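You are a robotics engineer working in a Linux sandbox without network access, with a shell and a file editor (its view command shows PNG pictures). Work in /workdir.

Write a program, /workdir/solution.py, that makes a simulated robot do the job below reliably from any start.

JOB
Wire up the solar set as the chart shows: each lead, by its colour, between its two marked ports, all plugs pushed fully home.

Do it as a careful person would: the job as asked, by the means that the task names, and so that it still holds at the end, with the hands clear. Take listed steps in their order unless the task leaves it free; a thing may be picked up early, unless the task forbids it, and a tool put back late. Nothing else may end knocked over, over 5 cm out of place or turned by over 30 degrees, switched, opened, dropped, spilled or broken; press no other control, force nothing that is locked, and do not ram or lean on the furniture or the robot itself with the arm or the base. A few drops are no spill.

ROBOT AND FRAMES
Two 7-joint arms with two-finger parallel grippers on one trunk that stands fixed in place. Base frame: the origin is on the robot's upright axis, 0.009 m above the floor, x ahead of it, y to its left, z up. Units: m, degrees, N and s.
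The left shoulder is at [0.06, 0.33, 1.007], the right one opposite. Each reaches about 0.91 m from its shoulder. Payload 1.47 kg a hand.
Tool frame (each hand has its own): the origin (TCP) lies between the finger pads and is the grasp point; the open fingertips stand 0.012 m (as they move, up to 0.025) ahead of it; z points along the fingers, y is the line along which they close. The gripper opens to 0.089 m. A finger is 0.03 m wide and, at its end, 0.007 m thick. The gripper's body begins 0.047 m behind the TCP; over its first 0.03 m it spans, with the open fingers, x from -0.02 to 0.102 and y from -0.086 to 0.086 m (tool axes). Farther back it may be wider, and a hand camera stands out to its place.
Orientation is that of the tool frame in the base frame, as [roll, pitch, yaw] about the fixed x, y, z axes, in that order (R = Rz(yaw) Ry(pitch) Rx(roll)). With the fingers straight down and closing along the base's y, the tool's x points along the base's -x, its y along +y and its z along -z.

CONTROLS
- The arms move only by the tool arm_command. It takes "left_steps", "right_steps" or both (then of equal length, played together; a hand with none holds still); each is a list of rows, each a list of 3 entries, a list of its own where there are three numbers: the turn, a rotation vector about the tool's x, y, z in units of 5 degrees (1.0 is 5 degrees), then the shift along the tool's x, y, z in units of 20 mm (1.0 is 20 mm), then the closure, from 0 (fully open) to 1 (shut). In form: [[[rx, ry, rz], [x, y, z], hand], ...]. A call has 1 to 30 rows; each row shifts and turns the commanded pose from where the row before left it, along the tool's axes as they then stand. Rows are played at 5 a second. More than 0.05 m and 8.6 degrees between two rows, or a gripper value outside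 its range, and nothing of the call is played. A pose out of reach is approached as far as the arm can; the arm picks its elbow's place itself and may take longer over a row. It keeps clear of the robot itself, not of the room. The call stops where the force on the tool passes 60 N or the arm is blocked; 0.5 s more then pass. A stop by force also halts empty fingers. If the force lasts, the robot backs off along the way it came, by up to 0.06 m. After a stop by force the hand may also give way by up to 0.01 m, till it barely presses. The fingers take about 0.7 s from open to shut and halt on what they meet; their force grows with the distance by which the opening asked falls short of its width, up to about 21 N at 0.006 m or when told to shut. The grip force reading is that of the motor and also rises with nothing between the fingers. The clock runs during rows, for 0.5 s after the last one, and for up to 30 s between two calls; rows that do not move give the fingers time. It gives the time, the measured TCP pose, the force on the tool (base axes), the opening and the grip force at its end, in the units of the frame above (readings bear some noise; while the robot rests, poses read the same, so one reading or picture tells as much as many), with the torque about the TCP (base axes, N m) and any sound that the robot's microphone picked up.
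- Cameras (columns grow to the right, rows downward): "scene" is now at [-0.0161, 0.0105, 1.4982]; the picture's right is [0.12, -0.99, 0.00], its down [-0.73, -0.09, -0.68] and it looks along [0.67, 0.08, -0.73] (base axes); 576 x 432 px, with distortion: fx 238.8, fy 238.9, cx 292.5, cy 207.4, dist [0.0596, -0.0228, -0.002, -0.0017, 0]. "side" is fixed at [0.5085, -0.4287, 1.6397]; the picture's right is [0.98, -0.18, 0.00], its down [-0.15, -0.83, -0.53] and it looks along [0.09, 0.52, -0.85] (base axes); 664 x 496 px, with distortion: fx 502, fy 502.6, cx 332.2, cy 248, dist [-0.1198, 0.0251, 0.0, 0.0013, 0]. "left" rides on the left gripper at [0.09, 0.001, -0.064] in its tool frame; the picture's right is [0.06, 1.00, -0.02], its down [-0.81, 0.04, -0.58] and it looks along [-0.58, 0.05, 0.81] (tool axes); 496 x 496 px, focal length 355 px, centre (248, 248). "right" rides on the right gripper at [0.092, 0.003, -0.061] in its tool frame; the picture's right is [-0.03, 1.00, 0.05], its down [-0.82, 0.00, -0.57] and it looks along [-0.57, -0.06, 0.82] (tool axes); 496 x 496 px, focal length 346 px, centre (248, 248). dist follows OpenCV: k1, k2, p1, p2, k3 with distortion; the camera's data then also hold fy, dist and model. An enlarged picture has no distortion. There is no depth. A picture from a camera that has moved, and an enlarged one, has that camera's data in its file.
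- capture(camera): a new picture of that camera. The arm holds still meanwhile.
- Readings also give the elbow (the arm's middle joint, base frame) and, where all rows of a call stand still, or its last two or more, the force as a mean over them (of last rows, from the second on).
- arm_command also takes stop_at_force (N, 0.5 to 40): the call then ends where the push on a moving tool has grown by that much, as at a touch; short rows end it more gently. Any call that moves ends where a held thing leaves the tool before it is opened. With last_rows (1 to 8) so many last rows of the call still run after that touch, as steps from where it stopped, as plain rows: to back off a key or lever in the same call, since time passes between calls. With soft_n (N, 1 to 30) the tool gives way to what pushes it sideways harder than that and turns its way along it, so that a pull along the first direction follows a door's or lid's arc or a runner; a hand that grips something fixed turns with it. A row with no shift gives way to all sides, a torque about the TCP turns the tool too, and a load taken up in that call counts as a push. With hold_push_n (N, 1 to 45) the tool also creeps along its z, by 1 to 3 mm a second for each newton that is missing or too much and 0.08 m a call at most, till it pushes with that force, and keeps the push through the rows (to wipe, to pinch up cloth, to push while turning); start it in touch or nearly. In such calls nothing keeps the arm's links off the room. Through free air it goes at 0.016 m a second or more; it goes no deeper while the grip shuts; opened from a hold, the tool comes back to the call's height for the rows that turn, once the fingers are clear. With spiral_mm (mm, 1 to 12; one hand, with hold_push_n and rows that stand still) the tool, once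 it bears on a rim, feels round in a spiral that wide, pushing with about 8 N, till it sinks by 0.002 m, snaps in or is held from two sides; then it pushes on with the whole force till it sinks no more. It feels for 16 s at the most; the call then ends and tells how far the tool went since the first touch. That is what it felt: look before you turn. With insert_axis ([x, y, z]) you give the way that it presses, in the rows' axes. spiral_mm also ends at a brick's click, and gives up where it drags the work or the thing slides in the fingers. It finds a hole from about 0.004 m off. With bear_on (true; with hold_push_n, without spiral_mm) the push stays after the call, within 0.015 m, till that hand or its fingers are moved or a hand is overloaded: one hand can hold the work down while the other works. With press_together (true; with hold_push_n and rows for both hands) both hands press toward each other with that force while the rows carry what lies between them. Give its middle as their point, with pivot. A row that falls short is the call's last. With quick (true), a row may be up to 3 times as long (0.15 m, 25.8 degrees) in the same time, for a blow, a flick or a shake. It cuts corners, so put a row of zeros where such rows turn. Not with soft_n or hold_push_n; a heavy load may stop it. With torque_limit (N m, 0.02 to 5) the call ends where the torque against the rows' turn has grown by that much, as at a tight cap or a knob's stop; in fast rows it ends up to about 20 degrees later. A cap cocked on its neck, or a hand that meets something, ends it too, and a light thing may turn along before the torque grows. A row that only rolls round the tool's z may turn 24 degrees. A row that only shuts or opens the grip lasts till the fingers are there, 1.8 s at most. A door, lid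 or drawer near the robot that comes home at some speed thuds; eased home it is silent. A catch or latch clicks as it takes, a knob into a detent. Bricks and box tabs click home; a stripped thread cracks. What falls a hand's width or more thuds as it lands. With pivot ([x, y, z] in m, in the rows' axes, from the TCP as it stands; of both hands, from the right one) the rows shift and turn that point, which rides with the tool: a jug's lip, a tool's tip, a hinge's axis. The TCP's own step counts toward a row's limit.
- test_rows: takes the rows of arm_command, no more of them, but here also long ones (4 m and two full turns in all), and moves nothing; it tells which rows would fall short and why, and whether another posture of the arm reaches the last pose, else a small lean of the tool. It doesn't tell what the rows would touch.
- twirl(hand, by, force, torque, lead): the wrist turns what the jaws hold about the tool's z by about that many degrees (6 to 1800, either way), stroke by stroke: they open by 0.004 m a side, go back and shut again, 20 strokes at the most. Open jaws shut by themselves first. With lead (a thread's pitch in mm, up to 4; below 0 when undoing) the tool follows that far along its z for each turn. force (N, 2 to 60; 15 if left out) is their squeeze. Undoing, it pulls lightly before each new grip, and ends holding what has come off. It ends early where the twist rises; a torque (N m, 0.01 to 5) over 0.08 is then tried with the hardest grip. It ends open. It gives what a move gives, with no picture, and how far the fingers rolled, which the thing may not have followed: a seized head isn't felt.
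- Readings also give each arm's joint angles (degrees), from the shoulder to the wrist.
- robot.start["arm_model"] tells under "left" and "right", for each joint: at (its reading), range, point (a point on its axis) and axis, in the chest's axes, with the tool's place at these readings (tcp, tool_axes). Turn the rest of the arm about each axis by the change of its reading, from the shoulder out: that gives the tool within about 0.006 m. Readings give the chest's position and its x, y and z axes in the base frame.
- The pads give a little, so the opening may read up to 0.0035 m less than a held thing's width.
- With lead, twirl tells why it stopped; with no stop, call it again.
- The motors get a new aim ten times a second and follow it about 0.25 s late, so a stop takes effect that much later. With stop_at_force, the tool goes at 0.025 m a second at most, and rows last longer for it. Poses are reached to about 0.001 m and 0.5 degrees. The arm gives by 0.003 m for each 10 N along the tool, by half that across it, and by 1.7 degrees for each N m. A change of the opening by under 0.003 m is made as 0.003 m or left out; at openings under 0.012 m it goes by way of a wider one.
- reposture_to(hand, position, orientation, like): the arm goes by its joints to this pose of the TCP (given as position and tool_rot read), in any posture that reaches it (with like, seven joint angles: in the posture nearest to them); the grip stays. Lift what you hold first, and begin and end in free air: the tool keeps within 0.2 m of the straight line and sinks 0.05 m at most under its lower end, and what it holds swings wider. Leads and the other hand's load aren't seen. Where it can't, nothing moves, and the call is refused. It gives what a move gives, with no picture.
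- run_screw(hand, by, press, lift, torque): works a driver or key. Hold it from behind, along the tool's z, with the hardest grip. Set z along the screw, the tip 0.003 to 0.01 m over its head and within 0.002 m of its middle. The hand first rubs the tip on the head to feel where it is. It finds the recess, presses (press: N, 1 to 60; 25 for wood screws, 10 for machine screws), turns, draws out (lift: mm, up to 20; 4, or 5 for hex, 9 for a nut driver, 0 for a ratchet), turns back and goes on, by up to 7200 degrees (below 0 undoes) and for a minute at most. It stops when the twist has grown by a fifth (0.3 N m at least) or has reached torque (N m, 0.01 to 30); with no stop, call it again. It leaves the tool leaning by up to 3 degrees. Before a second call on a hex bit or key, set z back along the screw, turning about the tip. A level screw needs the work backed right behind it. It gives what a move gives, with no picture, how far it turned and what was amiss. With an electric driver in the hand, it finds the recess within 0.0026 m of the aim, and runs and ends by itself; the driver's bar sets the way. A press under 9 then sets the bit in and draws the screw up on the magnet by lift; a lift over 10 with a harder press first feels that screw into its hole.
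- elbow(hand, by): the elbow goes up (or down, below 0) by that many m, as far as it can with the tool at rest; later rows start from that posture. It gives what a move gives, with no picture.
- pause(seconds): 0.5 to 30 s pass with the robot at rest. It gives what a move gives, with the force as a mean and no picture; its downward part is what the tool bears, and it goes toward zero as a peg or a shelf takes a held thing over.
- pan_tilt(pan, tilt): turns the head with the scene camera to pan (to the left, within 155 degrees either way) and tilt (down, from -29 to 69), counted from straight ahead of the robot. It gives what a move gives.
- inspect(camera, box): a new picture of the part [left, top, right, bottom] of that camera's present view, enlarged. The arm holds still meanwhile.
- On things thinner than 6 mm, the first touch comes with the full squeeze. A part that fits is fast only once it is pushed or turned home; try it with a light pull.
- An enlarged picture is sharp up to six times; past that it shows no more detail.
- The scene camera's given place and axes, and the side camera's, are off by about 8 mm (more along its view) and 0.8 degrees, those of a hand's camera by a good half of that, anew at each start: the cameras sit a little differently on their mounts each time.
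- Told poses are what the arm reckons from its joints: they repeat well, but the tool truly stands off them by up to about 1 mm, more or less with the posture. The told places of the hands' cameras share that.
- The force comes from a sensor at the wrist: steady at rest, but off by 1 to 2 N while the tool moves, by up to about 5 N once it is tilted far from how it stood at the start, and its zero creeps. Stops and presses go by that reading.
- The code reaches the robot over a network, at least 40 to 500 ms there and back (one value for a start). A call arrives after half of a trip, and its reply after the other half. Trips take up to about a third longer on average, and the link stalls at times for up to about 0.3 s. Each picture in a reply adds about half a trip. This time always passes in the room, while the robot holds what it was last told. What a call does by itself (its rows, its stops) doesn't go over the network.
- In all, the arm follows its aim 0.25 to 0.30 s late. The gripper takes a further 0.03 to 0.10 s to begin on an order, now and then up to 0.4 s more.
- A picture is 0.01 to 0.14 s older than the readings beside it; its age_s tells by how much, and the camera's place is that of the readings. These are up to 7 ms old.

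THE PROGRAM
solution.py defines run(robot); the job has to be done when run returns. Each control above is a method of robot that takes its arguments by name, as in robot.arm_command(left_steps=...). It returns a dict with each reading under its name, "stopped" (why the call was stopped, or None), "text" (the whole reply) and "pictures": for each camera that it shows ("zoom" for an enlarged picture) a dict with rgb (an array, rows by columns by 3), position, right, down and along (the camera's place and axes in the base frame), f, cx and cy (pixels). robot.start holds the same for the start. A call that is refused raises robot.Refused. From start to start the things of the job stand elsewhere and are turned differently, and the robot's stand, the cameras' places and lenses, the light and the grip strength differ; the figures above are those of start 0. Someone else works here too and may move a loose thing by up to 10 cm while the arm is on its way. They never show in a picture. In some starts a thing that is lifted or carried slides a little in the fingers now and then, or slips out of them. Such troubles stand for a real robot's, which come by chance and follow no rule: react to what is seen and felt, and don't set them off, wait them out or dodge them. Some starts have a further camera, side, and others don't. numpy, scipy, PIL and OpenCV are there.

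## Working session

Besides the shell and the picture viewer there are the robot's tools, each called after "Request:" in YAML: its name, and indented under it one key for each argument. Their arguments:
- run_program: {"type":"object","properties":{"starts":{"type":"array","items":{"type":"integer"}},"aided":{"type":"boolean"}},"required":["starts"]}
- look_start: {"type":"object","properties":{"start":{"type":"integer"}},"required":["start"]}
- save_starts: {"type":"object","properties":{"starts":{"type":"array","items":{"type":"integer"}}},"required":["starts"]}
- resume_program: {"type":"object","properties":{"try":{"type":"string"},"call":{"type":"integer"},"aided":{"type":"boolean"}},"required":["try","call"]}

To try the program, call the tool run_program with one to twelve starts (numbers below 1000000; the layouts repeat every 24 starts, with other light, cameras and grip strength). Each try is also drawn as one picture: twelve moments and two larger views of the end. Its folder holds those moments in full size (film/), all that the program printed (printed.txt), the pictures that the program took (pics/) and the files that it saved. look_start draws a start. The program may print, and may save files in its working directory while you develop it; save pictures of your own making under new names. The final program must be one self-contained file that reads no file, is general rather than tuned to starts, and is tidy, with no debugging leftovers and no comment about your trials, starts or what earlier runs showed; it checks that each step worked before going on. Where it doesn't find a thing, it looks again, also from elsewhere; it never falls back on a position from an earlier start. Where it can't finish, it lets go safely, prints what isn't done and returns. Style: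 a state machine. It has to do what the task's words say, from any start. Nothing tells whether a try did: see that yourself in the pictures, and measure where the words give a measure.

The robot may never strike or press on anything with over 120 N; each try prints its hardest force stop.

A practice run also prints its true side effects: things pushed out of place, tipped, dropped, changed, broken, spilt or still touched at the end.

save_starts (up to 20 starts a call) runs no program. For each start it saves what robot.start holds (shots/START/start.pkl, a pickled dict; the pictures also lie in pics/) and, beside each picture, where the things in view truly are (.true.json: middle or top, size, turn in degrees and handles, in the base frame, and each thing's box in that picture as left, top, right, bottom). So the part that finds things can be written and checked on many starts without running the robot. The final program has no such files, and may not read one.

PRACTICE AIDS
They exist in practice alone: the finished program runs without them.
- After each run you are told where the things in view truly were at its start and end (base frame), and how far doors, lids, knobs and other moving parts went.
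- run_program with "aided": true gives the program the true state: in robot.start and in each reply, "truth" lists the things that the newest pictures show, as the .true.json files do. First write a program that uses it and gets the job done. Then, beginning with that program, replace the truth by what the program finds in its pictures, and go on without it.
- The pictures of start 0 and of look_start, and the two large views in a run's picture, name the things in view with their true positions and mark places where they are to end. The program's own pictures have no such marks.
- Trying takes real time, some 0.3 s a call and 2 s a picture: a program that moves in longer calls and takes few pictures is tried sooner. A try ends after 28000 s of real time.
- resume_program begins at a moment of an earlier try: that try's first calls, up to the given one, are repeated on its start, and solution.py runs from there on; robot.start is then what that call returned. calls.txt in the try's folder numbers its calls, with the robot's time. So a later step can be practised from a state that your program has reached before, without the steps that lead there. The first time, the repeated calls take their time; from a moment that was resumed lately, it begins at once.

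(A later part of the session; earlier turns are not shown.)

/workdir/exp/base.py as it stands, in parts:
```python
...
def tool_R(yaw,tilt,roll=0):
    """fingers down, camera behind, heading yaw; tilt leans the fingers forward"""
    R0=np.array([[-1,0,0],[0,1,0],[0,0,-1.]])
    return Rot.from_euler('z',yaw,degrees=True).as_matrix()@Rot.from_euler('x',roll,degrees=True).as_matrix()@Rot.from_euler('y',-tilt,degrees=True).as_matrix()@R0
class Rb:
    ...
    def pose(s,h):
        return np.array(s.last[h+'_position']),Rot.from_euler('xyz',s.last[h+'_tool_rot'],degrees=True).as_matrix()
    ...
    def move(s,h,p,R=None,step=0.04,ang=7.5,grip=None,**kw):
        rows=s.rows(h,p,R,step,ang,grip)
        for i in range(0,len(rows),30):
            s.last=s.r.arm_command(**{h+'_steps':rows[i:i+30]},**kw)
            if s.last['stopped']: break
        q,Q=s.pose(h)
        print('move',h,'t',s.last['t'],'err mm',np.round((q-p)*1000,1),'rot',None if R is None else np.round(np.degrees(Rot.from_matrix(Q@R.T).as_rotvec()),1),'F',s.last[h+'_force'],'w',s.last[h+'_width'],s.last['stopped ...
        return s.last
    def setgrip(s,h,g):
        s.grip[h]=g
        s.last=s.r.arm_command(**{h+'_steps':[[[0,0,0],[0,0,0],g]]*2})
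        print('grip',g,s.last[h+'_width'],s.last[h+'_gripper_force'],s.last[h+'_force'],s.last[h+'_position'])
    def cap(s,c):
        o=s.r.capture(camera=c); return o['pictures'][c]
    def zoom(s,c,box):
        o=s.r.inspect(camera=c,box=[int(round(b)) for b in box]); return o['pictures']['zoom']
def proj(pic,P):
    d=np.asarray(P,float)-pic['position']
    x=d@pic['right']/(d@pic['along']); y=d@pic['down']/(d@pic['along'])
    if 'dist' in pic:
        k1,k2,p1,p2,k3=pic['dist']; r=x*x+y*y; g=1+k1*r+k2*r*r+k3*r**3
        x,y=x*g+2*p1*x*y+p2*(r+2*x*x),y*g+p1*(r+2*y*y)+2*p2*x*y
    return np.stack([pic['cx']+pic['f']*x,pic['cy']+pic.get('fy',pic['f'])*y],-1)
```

```bash
cd /workdir/runs/003_start0; ls -R . | head -100; cat printed.txt | cut -c1-250; cat calls.txt | cut -c1-200
```

```text
.:
calls.txt
film
film.png
pics
printed.txt
solution.py

./film:
00_0s.png
01_7s.png
02_7s.png
03_7s.png
04_14s.png
05_14s.png
06_23s.png
07_23s.png
08_30s.png
09_35s.png
10_35s.png
11_36s.png

./pics:
000_left.json
000_left.png
000_right.json
000_right.png
000_scene.json
000_scene.png
000_side.json
000_side.png
004_scene.json
004_scene.png
005_zoom.json
005_zoom.png
006_zoom.json
006_zoom.png
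007_zoom.json
007_zoom.png
008_zoom.json
008_zoom.png
009_zoom.json
009_zoom.png
010_zoom.json
010_zoom.png
013_left.json
013_left.png
015_left.json
015_left.png
017_left.json
017_left.png
018_side.json
018_side.png
022_right.json
022_right.png
025_right.json
025_right.png
027_right.json
027_right.png
029_right.json
029_right.png
030_side.json
030_side.png
031_zoom.json
031_zoom.png
033_zoom.json
033_zoom.png
034_right.json
034_right.png
move right t 3.5 err mm [0.4 1.2 0.5] rot None F [-0.2, 0.1, -0.1] w 0.0887 None [46.6, -61.1, -35.7, 126.2, -32.3, 106.7, -162.9] []
move left t 6.7 err mm [ 0.5 -0.2 -0.1] rot None F [-0.2, -0.2, 0.3] w 0.0887 None [60.8, -74.9, -44.6, 110.2, -54.6, 123.8, -171.6] []
t: 6.7
left_position: [0.3005, 0.5998, 1.0999]
left_tool_rot: [-179.9, 0.0, 180.0]
left_force: [-0.2, -0.2, 0.3]
left_ft_torque: [0.02, -0.03, 0.0]
left_width: 0.0887
left_gripper_force: 0.1
left_joint angles: [60.8, -74.9, -44.6, 110.2, -54.6, 123.8, -171.6]
left_elbow: [-0.0412, 0.5869, 1.1191]
right_position: [0.3004, -0.4489, 1.1005]
right_tool_rot: [-180.0, 0.0, -180.0]
right_force: [-0.2, 0.2, -0.1]
right_ft_torque: [-0.03, -0.03, -0.01]
right_width: 0.0887
right_gripper_force: 0.0
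right_joint angles: [46.5, -61.1, -35.7, 126.2, -32.3, 106.7, -162.9]
right_elbow: [-0.0801, -0.522, 1.186]
left joints allow a turn about the tool's z of: [20.0, -360.0]
chest position: [-0.0001, -0.0004, 1.0069]
chest axes: [[1.0, 0.0, 0.0], [0.0, 1.0, 0.0], [0.0, 0.0, 1.0]]
head pan, tilt: [6.9, 47.3]
{'position': array([-0.0161,  0.0105,  1.4982]), 'right': array([ 0.121 , -0.9927,  0.    ]), 'down': array([-0.7294, -0.0889, -0.6783]), 'along': array([ 0.6733,  0.0821, -0.7348]), 'f': 1741.7, 'cx': 824.5, 'cy': 358.1, 'age_s': 0.085, 'rgb': (435,
{'position': array([-0.0161,  0.0105,  1.4982]), 'right': array([ 0.121 , -0.9927,  0.    ]), 'down': array([-0.7294, -0.0889, -0.6783]), 'along': array([ 0.6733,  0.0821, -0.7348]), 'f': 1734.2, 'cx': 579.5, 'cy': 343.1, 'age_s': 0.093, 'rgb': (435,
{'position': array([-0.0161,  0.0105,  1.4982]), 'right': array([ 0.121 , -0.9927,  0.    ]), 'down': array([-0.7294, -0.0889, -0.6783]), 'along': array([ 0.6733,  0.0821, -0.7348]), 'f': 1723.4, 'cx': 319.7, 'cy': 313.7, 'age_s': 0.068, 'rgb': (435,
{'position': array([-0.0161,  0.0105,  1.4982]), 'right': array([ 0.121 , -0.9927,  0.    ]), 'down': array([-0.7294, -0.0889, -0.6783]), 'along': array([ 0.6733,  0.0821, -0.7348]), 'f': 1725.3, 'cx': 68.5, 'cy': 292.3, 'age_s': 0.1, 'rgb': (435, 57
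{'position': array([-0.0161,  0.0105,  1.4982]), 'right': array([ 0.121 , -0.9927,  0.    ]), 'down': array([-0.7294, -0.0889, -0.6783]), 'along': array([ 0.6733,  0.0821, -0.7348]), 'f': 1736.8, 'cx': -228.0, 'cy': 270.6, 'age_s': 0.074, 'rgb': (435
move left t 13.7 err mm [-1.2  0.9  0.7] rot [0.  0.2 0. ] F [-0.2, 0.3, -0.4] w 0.0887 None [101.8, -82.4, -83.5, 111.8, -88.9, 80.9, -145.3] []
move left t 15.7 err mm [ 0.6  0.6 -0.4] rot [ 0.3 -0.2  0.3] F [0.5, 0.3, -0.4] w 0.0887 None [117.5, -79.3, -84.6, 113.5, -90.2, 81.5, -127.4] []
move left t 17.7 err mm [-1.   0.   0.3] rot [-0.2 -0.1  0. ] F [0.5, 0.1, -0.5] w 0.0887 None [137.5, -77.6, -86.4, 106.2, -90.7, 83.2, -115.1] []
move left t 23.4 err mm [ 3.6  0.1 -0.1] rot [ 0.1  0.2 -0.4] F [-0.1, 0.4, -0.4] w 0.0887 None [69.0, -81.2, -40.8, 108.6, -59.2, 131.6, -166.9] []
move right t 27.8 err mm [-0.4 -0.6 -0.8] rot [ 0.1  0.1 -0.3] F [-0.2, 0.3, -0.4] w 0.0887 None [61.3, 51.6, -37.2, 71.9, 24.1, 52.8, -153.7] []
move right t 29.7 err mm [ 0.5 -0.5  1.4] rot [0.2 0.  0.4] F [0.0, 0.1, 0.1] w 0.0887 None [60.6, 39.5, -39.1, 93.3, 24.1, 42.9, -165.2] []
move right t 31.7 err mm [-0.1  0.6  0.1] rot [-0.4 -0.  -0. ] F [0.0, 0.1, -0.1] w 0.0887 None [49.8, 29.8, -31.7, 104.9, 15.2, 36.1, -167.9] []
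move right t 33.7 err mm [ 0.  -0.5 -0.1] rot [ 0.1  0.1 -0.1] F [-0.2, 0.2, -0.3] w 0.0887 None [28.5, 22.1, -18.1, 112.9, 6.9, 31.6, -172.8] []
{'position': array([ 0.5353, -0.2172,  0.8949]), 'right': array([ 0.0437,  0.9984, -0.0352]), 'down': array([ 0.6435, -0.0012,  0.7655]), 'along': array([ 0.7643, -0.0561, -0.6425]), 'f': 1714.8, 'cx': 238.1, 'cy': 238.1, 'age_s': 0.099, 'rgb': (496,
dict_keys(['stopped', 'text', 'taken', 'truth', 'pictures']) taken
1 3.5 s arm_command
2 6.7 s arm_command
3 7.0 s capture
4 7.4 s inspect
5 7.8 s inspect
6 8.2 s inspect
7 8.6 s inspect
8 9.0 s inspect
9 9.4 s inspect
10 13.7 s arm_command
11 14.0 s capture
12 15.7 s arm_command
13 16.0 s capture
14 17.7 s arm_command
15 18.0 s capture
16 18.4 s capture
17 23.4 s arm_command
18 27.8 s arm_command
19 28.0 s capture
20 29.7 s arm_command
21 30.0 s capture
22 31.7 s arm_command
23 32.0 s capture
24 33.7 s arm_command
25 33.9 s capture
26 34.4 s capture
27 34.8 s inspect
28 35.2 s inspect
29 35.6 s capture
```

```bash
cd /workdir; cat > mont.py <<'EOF'
import sys,cv2,numpy as np,os
out,cols,size=sys.argv[1],int(sys.argv[2]),int(sys.argv[3])
ims=[]
for f in sys.argv[4:]:
    im=cv2.imread(f); s=size/im.shape[1]
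    im=cv2.resize(im,(size,int(im.shape[0]*s)),interpolation=cv2.INTER_AREA if s<1 else cv2.INTER_CUBIC)
    cv2.putText(im,os.path.basename(f)[:-4],(4,14),0,0.45,(0,255,255),1)
    ims.append(im)
while len(ims)%cols: ims.append(np.zeros((1,size,3),np.uint8))
rows=[]
for i in range(0,len(ims),cols):
    h=max(m.shape[0] for m in ims[i:i+cols])
    rows.append(np.hstack([np.pad(m,((0,h-m.shape[0]),(0,0),(0,0))) for m in ims[i:i+cols]]))
cv2.imwrite(out,np.vstack(rows))
EOF
P=runs/003_start0/pics; python3 mont.py v/a.png 3 576 $P/00[5-9]_zoom.png $P/010_zoom.png;  python3 mont.py v/b.png 3 600 $P/01[357]_left.png $P/02*_right.png $P/030_side.png $P/031_zoom.png
```

```text
(no output)
```

View /workdir/v/a.png

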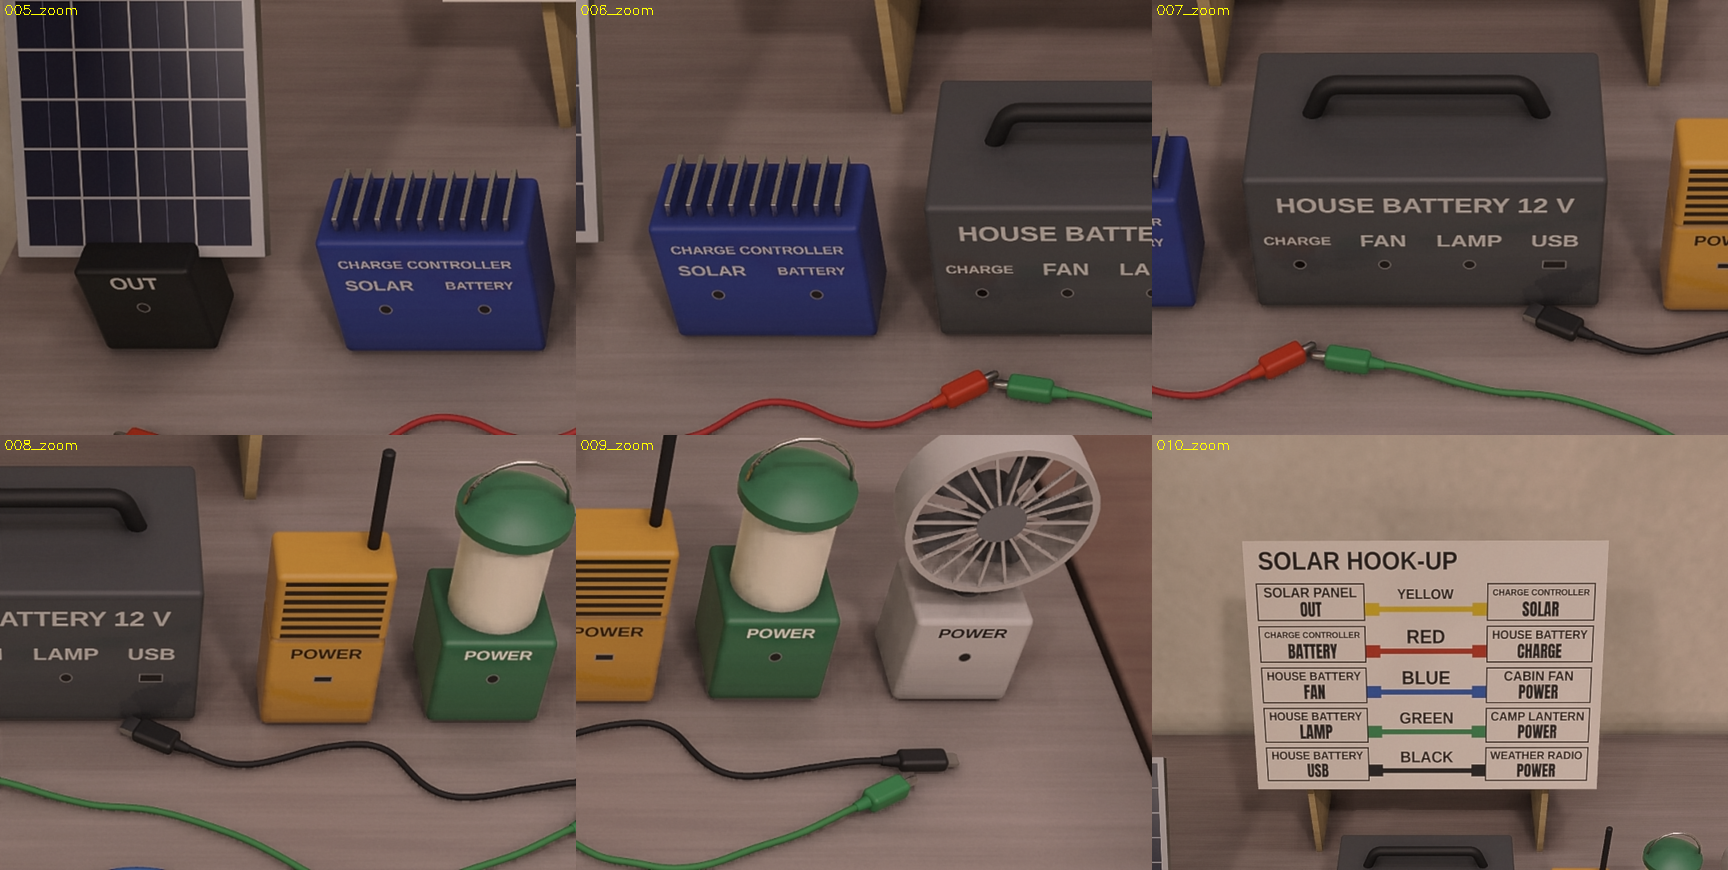

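View /workdir/v/b.png

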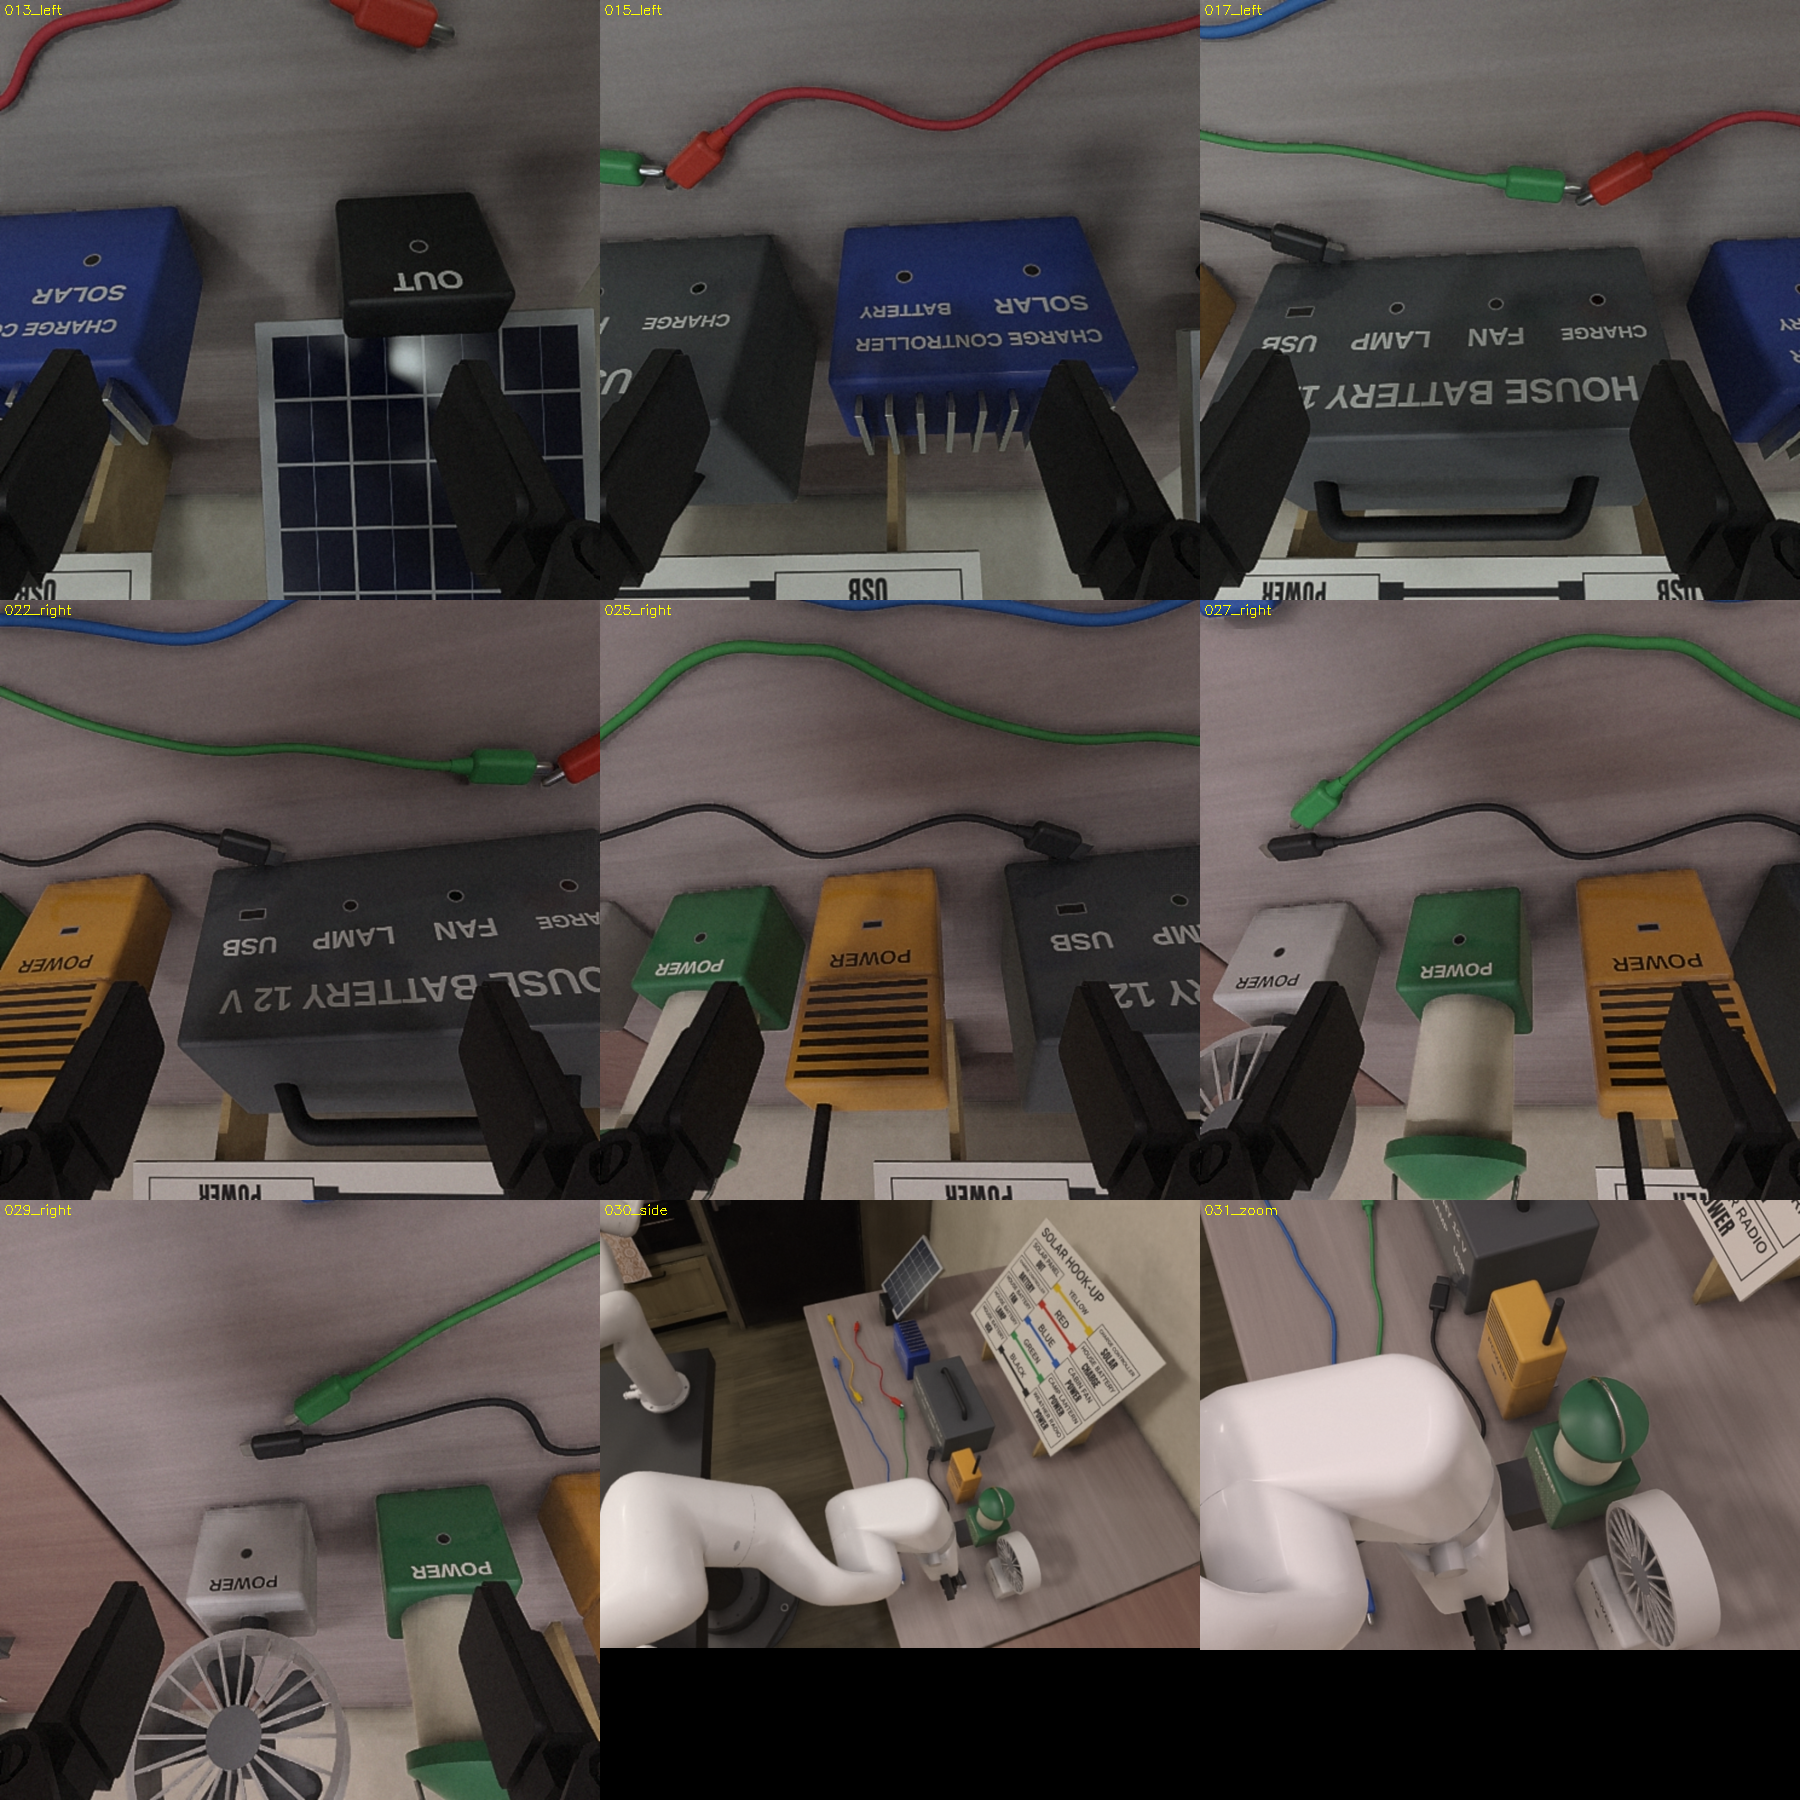

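```bash
cd /workdir; cat > dev.py <<'EOF'
import json,cv2,numpy as np
def load(f):
    d=json.load(open(f[:-4]+'.json'))
    for k in ('position','right','down','along','dist'):
        if k in d: d[k]=np.array(d[k],float)
    d['rgb']=cv2.imread(f)[:,:,::-1].copy()
    return d
def ray(p,uv):
    d=p['along']+p['right']*(uv[0]-p['cx'])/p['f']+p['down']*(uv[1]-p['cy'])/p['f']
    return p['position'],d/np.linalg.norm(d)
def tri(rs):
    A=sum(np.eye(3)-np.outer(d,d) for o,d in rs); b=sum((np.eye(3)-np.outer(d,d))@o for o,d in rs)
    return np.linalg.solve(A,b)
EOF
python3 -c "
from dev import *
P='runs/003_start0/pics/'
s=496/600
def r(n,u,v): return ray(load(P+n+'.png'),((u%600)*s,(v%600)*s))
def fl(rr,z=0.731):
    o,d=rr; return (o+d*(z-o[2])/d[2]).round(4)
print('solar',tri([r('013_left',92,260),r('015_left',1032,270)]))
print('charge',tri([r('015_left',698,288),r('017_left',1597,300)]))
print('lamp',tri([r('022_right',350,905),r('025_right',1179,900)]))
print('usb',tri([r('022_right',253,914),r('025_right',1071,908)]))
print('radio',tri([r('022_right',70,930),r('025_right',872,924),r('027_right',1648,927)]))
print('lant',tri([r('029_right',443,1538),r('025_right',700,937),r('027_right',1459,939)]))
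print('fan',tri([r('029_right',246,1553),r('027_right',1279,952)]))
for z in (0.771,):
  print('out',fl(r('013_left',419,246),z),'bat',fl(r('015_left',904,276),z),'fan',fl(r('017_left',1496,304),z),fl(r('017_left',1397,308),z))
print(fl(r('013_left',337,199)),fl(r('013_left',473,192)))
print(fl(r('015_left',846,228)),fl(r('015_left',1077,216)))
print(fl(r('017_left',1275,264)),fl(r('017_left',1637,247)))
print(fl(r('025_right',828,875)),fl(r('025_right',935,869)))
print(fl(r('027_right',1417,895)),fl(r('027_right',1520,887)))
print(fl(r('029_right',204,1508)),fl(r('029_right',305,1502)))
"; python3 -c "
import PIL; print(PIL.__version__)
from PIL import ImageFont, features
print(features.check('freetype2'), ImageFont.load_default(20))
import importlib
for m in ['torch','sklearn','skimage','matplotlib','numba','mujoco']:
    print(m, importlib.util.find_spec(m) is not None)
"; which gcc g++; python3 --version
```

```text
solar [0.65283876 0.3488424  0.76641204]
charge [0.67330583 0.19615186 0.76628518]
lamp [0.69390081 0.09521011 0.76329221]
usb [0.70062231 0.04629239 0.76328114]
radio [ 0.71032976 -0.05373323  0.76608193]
lant [ 0.7248471  -0.15271144  0.76382475]
fan [ 0.73879375 -0.26188697  0.76458647]
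out [0.6326 0.4871 0.771 ] bat [0.6546 0.2914 0.771 ] fan [0.6734 0.147  0.771 ] [0.6796 0.0996 0.771 ]
[0.6412 0.4568 0.731 ] [0.6334 0.5205 0.731 ]
[0.6637 0.2627 0.731 ] [0.6491 0.3776 0.731 ]
[0.6954 0.0233 0.731 ] [0.6696 0.2218 0.731 ]
[ 0.71   -0.0821  0.731 ] [ 0.7051 -0.0204  0.731 ]
[ 0.7263 -0.1822  0.731 ] [ 0.7185 -0.1193  0.731 ]
[ 0.7379 -0.2925  0.731 ] [ 0.7321 -0.2284  0.731 ]
12.3.0
True <PIL.ImageFont.FreeTypeFont object at 0x7f379514d7f0>
Python 3.13.15Traceback (most recent call last):
  File "<string>", line 7, in <module>
    print(m, importlib.util.find_spec(m) is not None)
             ^^^^^^^^^^^^^^
AttributeError: module 'importlib' has no attribute 'util'
which: no gcc in (/usr/local/sbin:/usr/local/bin:/usr/sbin:/usr/bin:/sbin:/bin)
which: no g++ in (/usr/local/sbin:/usr/local/bin:/usr/sbin:/usr/bin:/sbin:/bin)
```

```bash
cd /workdir; cat exp/base.py - > solution.py <<'EOF'
def run(robot):
    b=Rb(robot)
    b.move('left',[0.3,0.6,1.1])
    b.last=robot.reposture_to(hand='right',position=[0.5,0.0,1.25],orientation=list(map(float,Rot.from_matrix(tool_R(90,0,20)).as_euler('xyz',degrees=True))))
    print(b.last['text'])
    robot.pan_tilt(pan=0,tilt=18)
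    sc=b.cap('scene')
    u,v=proj(sc,b.pose('right')[0])
    b.setgrip('right',0.87)
    z=b.zoom('scene',[u-120,v-160,u+120,v+20])
    z=b.zoom('scene',[u-48,v-55,u+48,v+17])
    b.cap('right')
    print(b.pose('right'))
    b.move('right',[0.5,0.0,1.25],tool_R(0,-20))
    z=b.zoom('scene',[u-120,v-160,u+120,v+20])
    z=b.zoom('scene',[u-48,v-55,u+48,v+17])
    b.setgrip('right',0.7)
    z=b.zoom('scene',[u-48,v-55,u+48,v+17])
    print(b.pose('right'))
    b.move('right',[0.45,-0.1,1.0],tool_R(7,25))
    b.setgrip('right',0.87)
    # table touch
    for tilt in (0,25):
        b.move('right',[0.6,-0.25,0.77],tool_R(7,tilt))
        b.move('right',[0.6,-0.25,0.74],tool_R(7,tilt),step=0.001,stop_at_force=2)
        print(b.last['text'])
    n=np.array([np.cos(.12),np.sin(.12),0])
    for P in ([0.738,-0.262,0.768],[0.725,-0.153,0.768],[0.71,-0.054,0.768]):
        P=np.array(P)+[0,0,0.02]
        b.move('right',P-n*0.045,tool_R(7,25))
        b.move('right',P-n*0.005,tool_R(7,25),step=0.0015,stop_at_force=15)
        print(b.last['text'])
        b.cap('side')
        b.move('right',P-n*0.045,tool_R(7,25))
EOF
```

```text
(no output)
```

Request:
run_program:
  starts: [0]
  aided: true

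```text
start 0: the program crashed; ended at 4 s after 2 calls; force stops 0; side effects: none; picture: runs/004_start0/film.png
truly, at the start (base frame, m): yellow lead middle [0.524, 0.368, 0.734]; yellow plug middle [0.499, 0.51, 0.737], turned 11.0 degrees; yellow plug middle [0.54, 0.229, 0.737], turned -158.0 degrees; red lead middle [0.588, 0.33, 0.734]; red plug middle [0.567, 0.467, 0.737], turned -13.0 degrees; red plug middle [0.631, 0.2, 0.737], turned -139.0 degrees; blue lead middle [0.551, 0.073, 0.734]; blue plug middle [0.498, 0.351, 0.737], turned 9.0 degrees; blue plug middle [0.565, -0.209, 0.737], turned -177.0 degrees; green lead middle [0.613, -0.033, 0.734]; green plug middle [0.636, 0.163, 0.737], turned -4.0 degrees; green plug middle [0.651, -0.215, 0.737], turned -144.0 degrees; black lead middle [0.673, -0.096, 0.734]; black plug middle [0.681, 0.043, 0.736], turned -22.0 degrees; black plug middle [0.68, -0.237, 0.736], turned -172.0 degrees
truly, at the end (base frame, m): yellow lead middle [0.524, 0.368, 0.734]; yellow plug middle [0.499, 0.51, 0.737], turned 11.0 degrees; yellow plug middle [0.54, 0.229, 0.737], turned -158.0 degrees; red lead middle [0.588, 0.33, 0.734]; red plug middle [0.567, 0.467, 0.737], turned -13.0 degrees; red plug middle [0.631, 0.2, 0.737], turned -139.0 degrees; blue lead middle [0.551, 0.073, 0.734]; blue plug middle [0.498, 0.351, 0.737], turned 9.0 degrees; blue plug middle [0.565, -0.209, 0.737], turned -177.0 degrees; green lead middle [0.613, -0.033, 0.734]; green plug middle [0.636, 0.163, 0.737], turned -4.0 degrees; green plug middle [0.651, -0.215, 0.737], turned -144.0 degrees; black lead middle [0.673, -0.096, 0.734]; black plug middle [0.681, 0.043, 0.736], turned -22.0 degrees; black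 plug middle [0.68, -0.237, 0.736], turned -172.0 degrees
move left t 3.1 err mm [-0.2 -0.1 -0.1] rot None F [-0.4, 0.2, 0.0] w 0.0887 None [60.7, -74.9, -44.6, 110.3, -54.5, 123.7, -171.6] []
Traceback (most recent call last):
  File "solution.py", line 53, in run
    b.last=robot.reposture_to(hand='right',position=[0.5,0.0,1.25],orientation=list(map(float,Rot.from_matrix(tool_R(90,0,20)).as_euler('xyz',degrees=True))))
           ~~~~~~~~~~~~~~~~~~^^^^^^^^^^^^^^^^^^^^^^^^^^^^^^^^^^^^^^^^^^^^^^^^^^^^^^^^^^^^^^^^^^^^^^^^^^^^^^^^^^^^^^^^^^^^^^^^^^^^^^^^^^^^^^^^^^^^^^^^^^^^^^^^^
Refused: it found no way there; nothing moved
```

```bash
cd /workdir; cat > exp/kin.py <<'EOF'
def skew(a): return np.array([[0,-a[2],a[1]],[a[2],0,-a[0]],[-a[1],a[0],0]])
class Kin:
    def __init__(s,start,h):
        m=start['arm_model'][h]; c=np.array(start['chest position']); A=np.array(start['chest axes']).T
        s.at=np.radians(m['at']); s.lo,s.hi=np.radians(m['range']).T
        s.pt=np.array(m['point'])@A.T+c; ax=np.array(m['axis'])@A.T; s.ax=ax/np.linalg.norm(ax,axis=1)[:,None]
        s.K=[skew(a) for a in s.ax]; s.K2=[k@k for k in s.K]
        s.tcp=A@np.array(m['tcp'])+c; s.R=A@np.array(m['tool_axes']).T
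    def fk(s,q):
        R=np.eye(3); t=np.zeros(3); P=[];X=[]
        for i in range(7):
            P.append(R@s.pt[i]+t); X.append(R@s.ax[i])
            d=q[i]-s.at[i]; r=np.eye(3)+np.sin(d)*s.K[i]+(1-np.cos(d))*s.K2[i]
            t=t+R@(s.pt[i]-r@s.pt[i]); R=R@r
        return R@s.tcp+t,R@s.R,np.array(P),np.array(X)
    def ik(s,p,R,q,it=60):
        q=np.array(q,float)
        for _ in range(it):
            t,Q,P,X=s.fk(q)
            e=np.r_[p-t,0.3*Rot.from_matrix(R@Q.T).as_rotvec()]
            if np.linalg.norm(e)<3e-4: return q
            J=np.vstack([np.cross(X,t-P).T,0.3*X.T])
            dq=J.T@np.linalg.solve(J@J.T+1e-4*np.eye(6),e)
            q=np.clip(q+dq*min(1,0.4/np.abs(dq).max()),s.lo+.05,s.hi-.05)
        return None
EOF
cat exp/base.py exp/kin.py - > solution.py <<'EOF'
def run(robot):
    b=Rb(robot)
    b.move('left',[0.3,0.6,1.1])
    b.move('right',[0.45,-0.1,1.1],tool_R(-90,0,0))
    b.move('right',[0.45,0.0,1.12],tool_R(-90,-30,-35))
    print(b.last['text'])
    robot.pan_tilt(pan=0,tilt=30)
    sc=b.cap('scene')
    u,v=proj(sc,b.pose('right')[0])
    b.setgrip('right',0.87)
    z=b.zoom('scene',[u-70,v-130,u+130,v+20])
    z=b.zoom('scene',[u-48,v-55,u+48,v+17])
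    b.cap('right')
    print(b.pose('right'))
    b.move('right',[0.45,0.0,1.12],tool_R(-179,30))
    z=b.zoom('scene',[u-100,v-130,u+100,v+20])
    z=b.zoom('scene',[u-48,v-55,u+48,v+17])
    b.setgrip('right',0.7)
    z=b.zoom('scene',[u-48,v-55,u+48,v+17])
    print(b.pose('right'))
    b.move('right',[0.5,-0.15,0.9],tool_R(187,-45))
    b.setgrip('right',0.87)
    # table touch
    for tilt in (0,30,45):
        b.move('right',[0.6,-0.28,0.775],tool_R(187,-tilt))
        b.move('right',[0.6,-0.28,0.745],tool_R(187,-tilt),step=0.00101,stop_at_force=2)
        print(b.last['right_position'],b.last['right_ft_torque'])
    b.cap('side')
    n=np.array([np.cos(.12),np.sin(.12),0])
    for P in ([0.738,-0.262,0.768],[0.725,-0.153,0.768],[0.71,-0.054,0.768]):
        P=np.array(P)+[0,0,0.012]
        b.move('right',P-n*0.05,tool_R(187,-45))
        b.cap('right')
        b.move('right',P-n*0.01,tool_R(187,-45),step=0.0015,stop_at_force=15)
        print(b.last['right_position'],b.last['right_ft_torque'])
        b.cap('side')
        b.move('right',P-n*0.05,tool_R(187,-45))
EOF
```

```text
(no output)
```

Request:
run_program:
  starts: [0]
  aided: true

```text
start 0: the program ran to its end; ended at 70 s after 38 calls; force stops 0; side effects: none; picture: runs/005_start0/film.png
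truly, at the start (base frame, m): yellow lead middle [0.524, 0.368, 0.734]; yellow plug middle [0.499, 0.51, 0.737], turned 11.0 degrees; yellow plug middle [0.54, 0.229, 0.737], turned -158.0 degrees; red lead middle [0.588, 0.33, 0.734]; red plug middle [0.567, 0.467, 0.737], turned -13.0 degrees; red plug middle [0.631, 0.2, 0.737], turned -139.0 degrees; blue lead middle [0.551, 0.073, 0.734]; blue plug middle [0.498, 0.351, 0.737], turned 9.0 degrees; blue plug middle [0.565, -0.209, 0.737], turned -177.0 degrees; green lead middle [0.613, -0.033, 0.734]; green plug middle [0.636, 0.163, 0.737], turned -4.0 degrees; green plug middle [0.651, -0.215, 0.737], turned -144.0 degrees; black lead middle [0.673, -0.096, 0.734]; black plug middle [0.681, 0.043, 0.736], turned -22.0 degrees; black plug middle [0.68, -0.237, 0.736], turned -172.0 degrees
truly, at the end (base frame, m): yellow lead middle [0.524, 0.368, 0.734]; yellow plug middle [0.499, 0.51, 0.737], turned 11.0 degrees; yellow plug middle [0.54, 0.229, 0.737], turned -158.0 degrees; red lead middle [0.588, 0.33, 0.734]; red plug middle [0.567, 0.467, 0.737], turned -13.0 degrees; red plug middle [0.631, 0.2, 0.737], turned -139.0 degrees; blue lead middle [0.551, 0.073, 0.734]; blue plug middle [0.498, 0.351, 0.737], turned 9.0 degrees; blue plug middle [0.565, -0.209, 0.737], turned -177.0 degrees; green lead middle [0.613, -0.033, 0.734]; green plug middle [0.636, 0.163, 0.737], turned -4.0 degrees; green plug middle [0.651, -0.215, 0.737], turned -144.0 degrees; black lead middle [0.673, -0.096, 0.734]; black plug middle [0.681, 0.043, 0.736], turned -22.0 degrees; black plug middle [0.68, -0.237, 0.736], turned -172.0 degrees
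.7, -13.2, 26.7] []
[0.6003, -0.281, 0.7608] [-0.03, -0.03, -0.01]
move right t 40.9 err mm [ 0.2 -0.5 -0.5] rot [-0.3 -0.1  0.1] F [0.1, 0.4, -0.4] w 0.0116 None [23.2, 34.6, -23.0, 140.9, -17.0, -40.6, 19.8] []
move right t 45.1 err mm [ 0.5 -0.2 14.8] rot [-0.3 -0.2  0.1] F [0.0, 0.5, -0.1] w 0.0116 stopped in row 17 (right hand): the force on the tool changed by as much as was asked; the commanded pose now lies on the row's line, as far along as the tool got [22.8, 37.7, -22.4, 139.7, -16.1, -42.6, 19.8] []
[0.6005, -0.2802, 0.7598] [-0.04, -0.09, -0.06]
move right t 46.9 err mm [-0.5 -0.1 -0.3] rot [ 0.2  0.2 -0.3] F [-0.2, 0.4, -0.7] w 0.0116 None [16.0, 39.9, -16.5, 122.2, -21.5, -28.2, 24.3] []
move right t 51.6 err mm [-22.6  -2.5   0.8] rot [ 0.3  0.2 -0. ] F [-1.5, 0.4, 0.4] w 0.0116 stopped in row 18 (right hand): the force on the tool changed by as much as was asked; the commanded pose now lies on the row's line, as far along as the tool got [13.7, 41.3, -14.3, 118.0, -22.9, -25.7, 24.8] []
[0.7055, -0.2657, 0.7808] [-0.03, -0.11, -0.03]
move right t 53.2 err mm [ 0.4 -0.5  0. ] rot [-0.3 -0.2 -0.1] F [-0.1, 0.6, -0.3] w 0.0116 None [16.3, 40.2, -16.7, 122.1, -20.8, -28.7, 23.5] []
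move right t 55.4 err mm [-0.3 -0.7 -0.3] rot [-0.1 -0.1 -0. ] F [-0.1, 0.5, -0.4] w 0.0116 None [36.8, 41.7, -22.2, 121.6, -3.2, -24.8, 22.1] []
move right t 59.9 err mm [-23.   -3.9   0.3] rot [-0.1 -0.1  0. ] F [-0.8, 0.5, -0.1] w 0.0116 stopped in row 17 (right hand): the force on the tool changed by as much as was asked; the commanded pose now lies on the row's line, as far along as the tool got [34.8, 43.1, -21.0, 117.7, -3.9, -22.8, 22.1] []
[0.6921, -0.1581, 0.7803] [-0.04, -0.11, -0.05]
move right t 62.2 err mm [0.8 1.5 0.2] rot [-0.1 -0.1 -0. ] F [-0.1, 0.5, -0.3] w 0.0116 None [37.0, 41.8, -22.1, 121.3, -2.6, -24.5, 21.8] []
move right t 63.6 err mm [-0.2 -1.  -0.1] rot [-0.  0.  0.] F [-0.2, 0.6, -0.3] w 0.0116 None [54.8, 46.2, -28.8, 115.9, 10.7, -17.7, 23.0] []
move right t 68.2 err mm [-22.8  -2.6   0.3] rot [-0.   0.2  0.1] F [-1.1, 0.4, 0.0] w 0.0116 stopped in row 17 (right hand): the force on the tool changed by as much as was asked; the commanded pose now lies on the row's line, as far along as the tool got [52.5, 47.6, -27.7, 111.8, 9.9, -15.5, 22.8] []
[0.6773, -0.0578, 0.7803] [-0.04, -0.11, -0.05]
move right t 69.6 err mm [ 0.4 -0.5  0.4] rot [ 0.5 -0.3  0. ] F [-0.3, 0.4, -0.4] w 0.0116 None [54.4, 46.2, -28.3, 115.9, 10.7, -18.4, 23.0] []
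```

```bash
cd /workdir; P=runs/005_start0/pics; ls $P/*png | xargs -n1 basename | tr '\n' ' '; grep -v '^left\|^chest' runs/005_start0/printed.txt | cut -c1-200 | head -36; python3 mont.py v/a.png 3 576 $P/*_zoom.png $(ls $P/*_right.png | tail -n 4 | head -2)  $(ls $P/*_side.png | tail -n 3 | head -2)
```

```text
000_left.png 000_right.png 000_scene.png 000_side.png 006_scene.png 008_zoom.png 009_zoom.png 010_right.png 013_zoom.png 014_zoom.png 016_zoom.png 029_side.png 031_right.png 034_side.png 037_right.png 040_side.png 043_right.png 046_side.png move left t 3.1 err mm [ 0.4 -0.1 -0.1] rot None F [-0.2, 0.2, 0.2] w 0.0887 None [60.8, -75.0, -44.6, 110.2, -54.6, 123.8, -171.6] []
move right t 6.3 err mm [ 0.6 -0.4 -1. ] rot [-0.2  0.  -0.4] F [-0.3, 0.3, 0.0] w 0.0887 None [26.6, -4.6, 3.7, 100.3, 0.1, 84.4, -59.3] []
move right t 8.6 err mm [-1.5  0.3  1.5] rot [ 0.1 -0.   0.1] F [-0.5, -0.1, 0.3] w 0.0887 None [19.5, 15.8, 1.7, 80.3, 40.9, 102.0, -57.1] []
t: 8.6
right_position: [0.4485, 0.0003, 1.1215]
right_tool_rot: [-141.0, -24.3, 71.8]
right_force: [-0.5, -0.1, 0.3]
right_ft_torque: [-0.03, -0.08, -0.06]
right_width: 0.0887
right_gripper_force: 0.1
right_joint angles: [19.5, 15.8, 1.7, 80.3, 40.9, 102.0, -57.1]
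right_elbow: [0.1821, -0.285, 1.2751]
right joints allow a turn about the tool's z of: [230.0, -120.0]
head pan, tilt: [6.9, 47.3]
grip 0.87 0.0116 0.0 [-0.4, -0.2, 0.6] [0.4483, 0.0001, 1.1214]
(array([4.4830e-01, 1.0000e-04, 1.1214e+00]), array([[ 0.28443831,  0.81946623, -0.49756402],
       [ 0.86512403,  0.0042392 ,  0.50154008],
       [ 0.41310443, -0.5731118 , -0.70773413]]))
move right t 17.2 err mm [-0.3  0.1 -0.3] rot [-0.1 -0.1  0.1] F [-0.1, 0.2, 0.6] w 0.0116 None [31.0, 47.7, 0.6, 21.0, 20.5, 135.8, 42.1] []
grip 0.7 0.0269 0.1 [-0.3, 0.0, 0.2] [0.4497, -0.0004, 1.1194]
(array([ 4.4970e-01, -4.0000e-04,  1.1194e+00]), array([[ 0.86586581,  0.02006992, -0.49987359],
       [ 0.01662547, -0.99979744, -0.01134371],
       [-0.5       ,  0.0015115 , -0.86602408]]))
move right t 23.3 err mm [1.4 1.  1. ] rot [0.4 0.  0.2] F [-0.2, 0.1, 0.0] w 0.0269 None [5.7, -4.5, 11.6, 142.3, -110.8, 6.8, 119.1] []
grip 0.87 0.0116 0.1 [-0.1, 0.2, -0.2] [0.5013, -0.149, 0.9002]
move right t 27.7 err mm [0.2 1.2 1.9] rot [-0.2 -0.2  0.2] F [-0.2, 0.3, -0.2] w 0.0116 None [-15.3, 31.1, 22.2, 110.9, -17.5, 41.0, 10.2] []
move right t 32.8 err mm [-0.2  1.7 11.5] rot [-0.2 -0.2  0.2] F [0.0, 0.1, 0.2] w 0.0116 stopped in row 22 (right hand): the force on the tool changed by as much as was asked; the commanded pose now 
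[0.5998, -0.2783, 0.7565] [-0.01, -0.03, 0.0]
move right t 35.2 err mm [ 1.  -1.  -0.5] rot [ 0.3  0.4 -0.3] F [-0.1, 0.3, -0.2] w 0.0116 None [3.3, 25.5, -4.6, 134.1, -32.9, -10.7, 27.0] []
move right t 39.5 err mm [ 0.3 -1.  15.8] rot [ 0.3  0.3 -0.3] F [-0.2, 0.3, 0.3] w 0.0116 stopped in row 17 (right hand): the force on the tool changed by as much as was asked; the commanded pose now
[0.6003, -0.281, 0.7608] [-0.03, -0.03, -0.01]
move right t 40.9 err mm [ 0.2 -0.5 -0.5] rot [-0.3 -0.1  0.1] F [0.1, 0.4, -0.4] w 0.0116 None [23.2, 34.6, -23.0, 140.9, -17.0, -40.6, 19.8] []
move right t 45.1 err mm [ 0.5 -0.2 14.8] rot [-0.3 -0.2  0.1] F [0.0, 0.5, -0.1] w 0.0116 stopped in row 17 (right hand): the force on the tool changed by as much as was asked; the commanded pose now
[0.6005, -0.2802, 0.7598] [-0.04, -0.09, -0.06]
move right t 46.9 err mm [-0.5 -0.1 -0.3] rot [ 0.2  0.2 -0.3] F [-0.2, 0.4, -0.7] w 0.0116 None [16.0, 39.9, -16.5, 122.2, -21.5, -28.2, 24.3] []
move right t 51.6 err mm [-22.6  -2.5   0.8] rot [ 0.3  0.2 -0. ] F [-1.5, 0.4, 0.4] w 0.0116 stopped in row 18 (right hand): the force on the tool changed by as much as was asked; the commanded pose 
```

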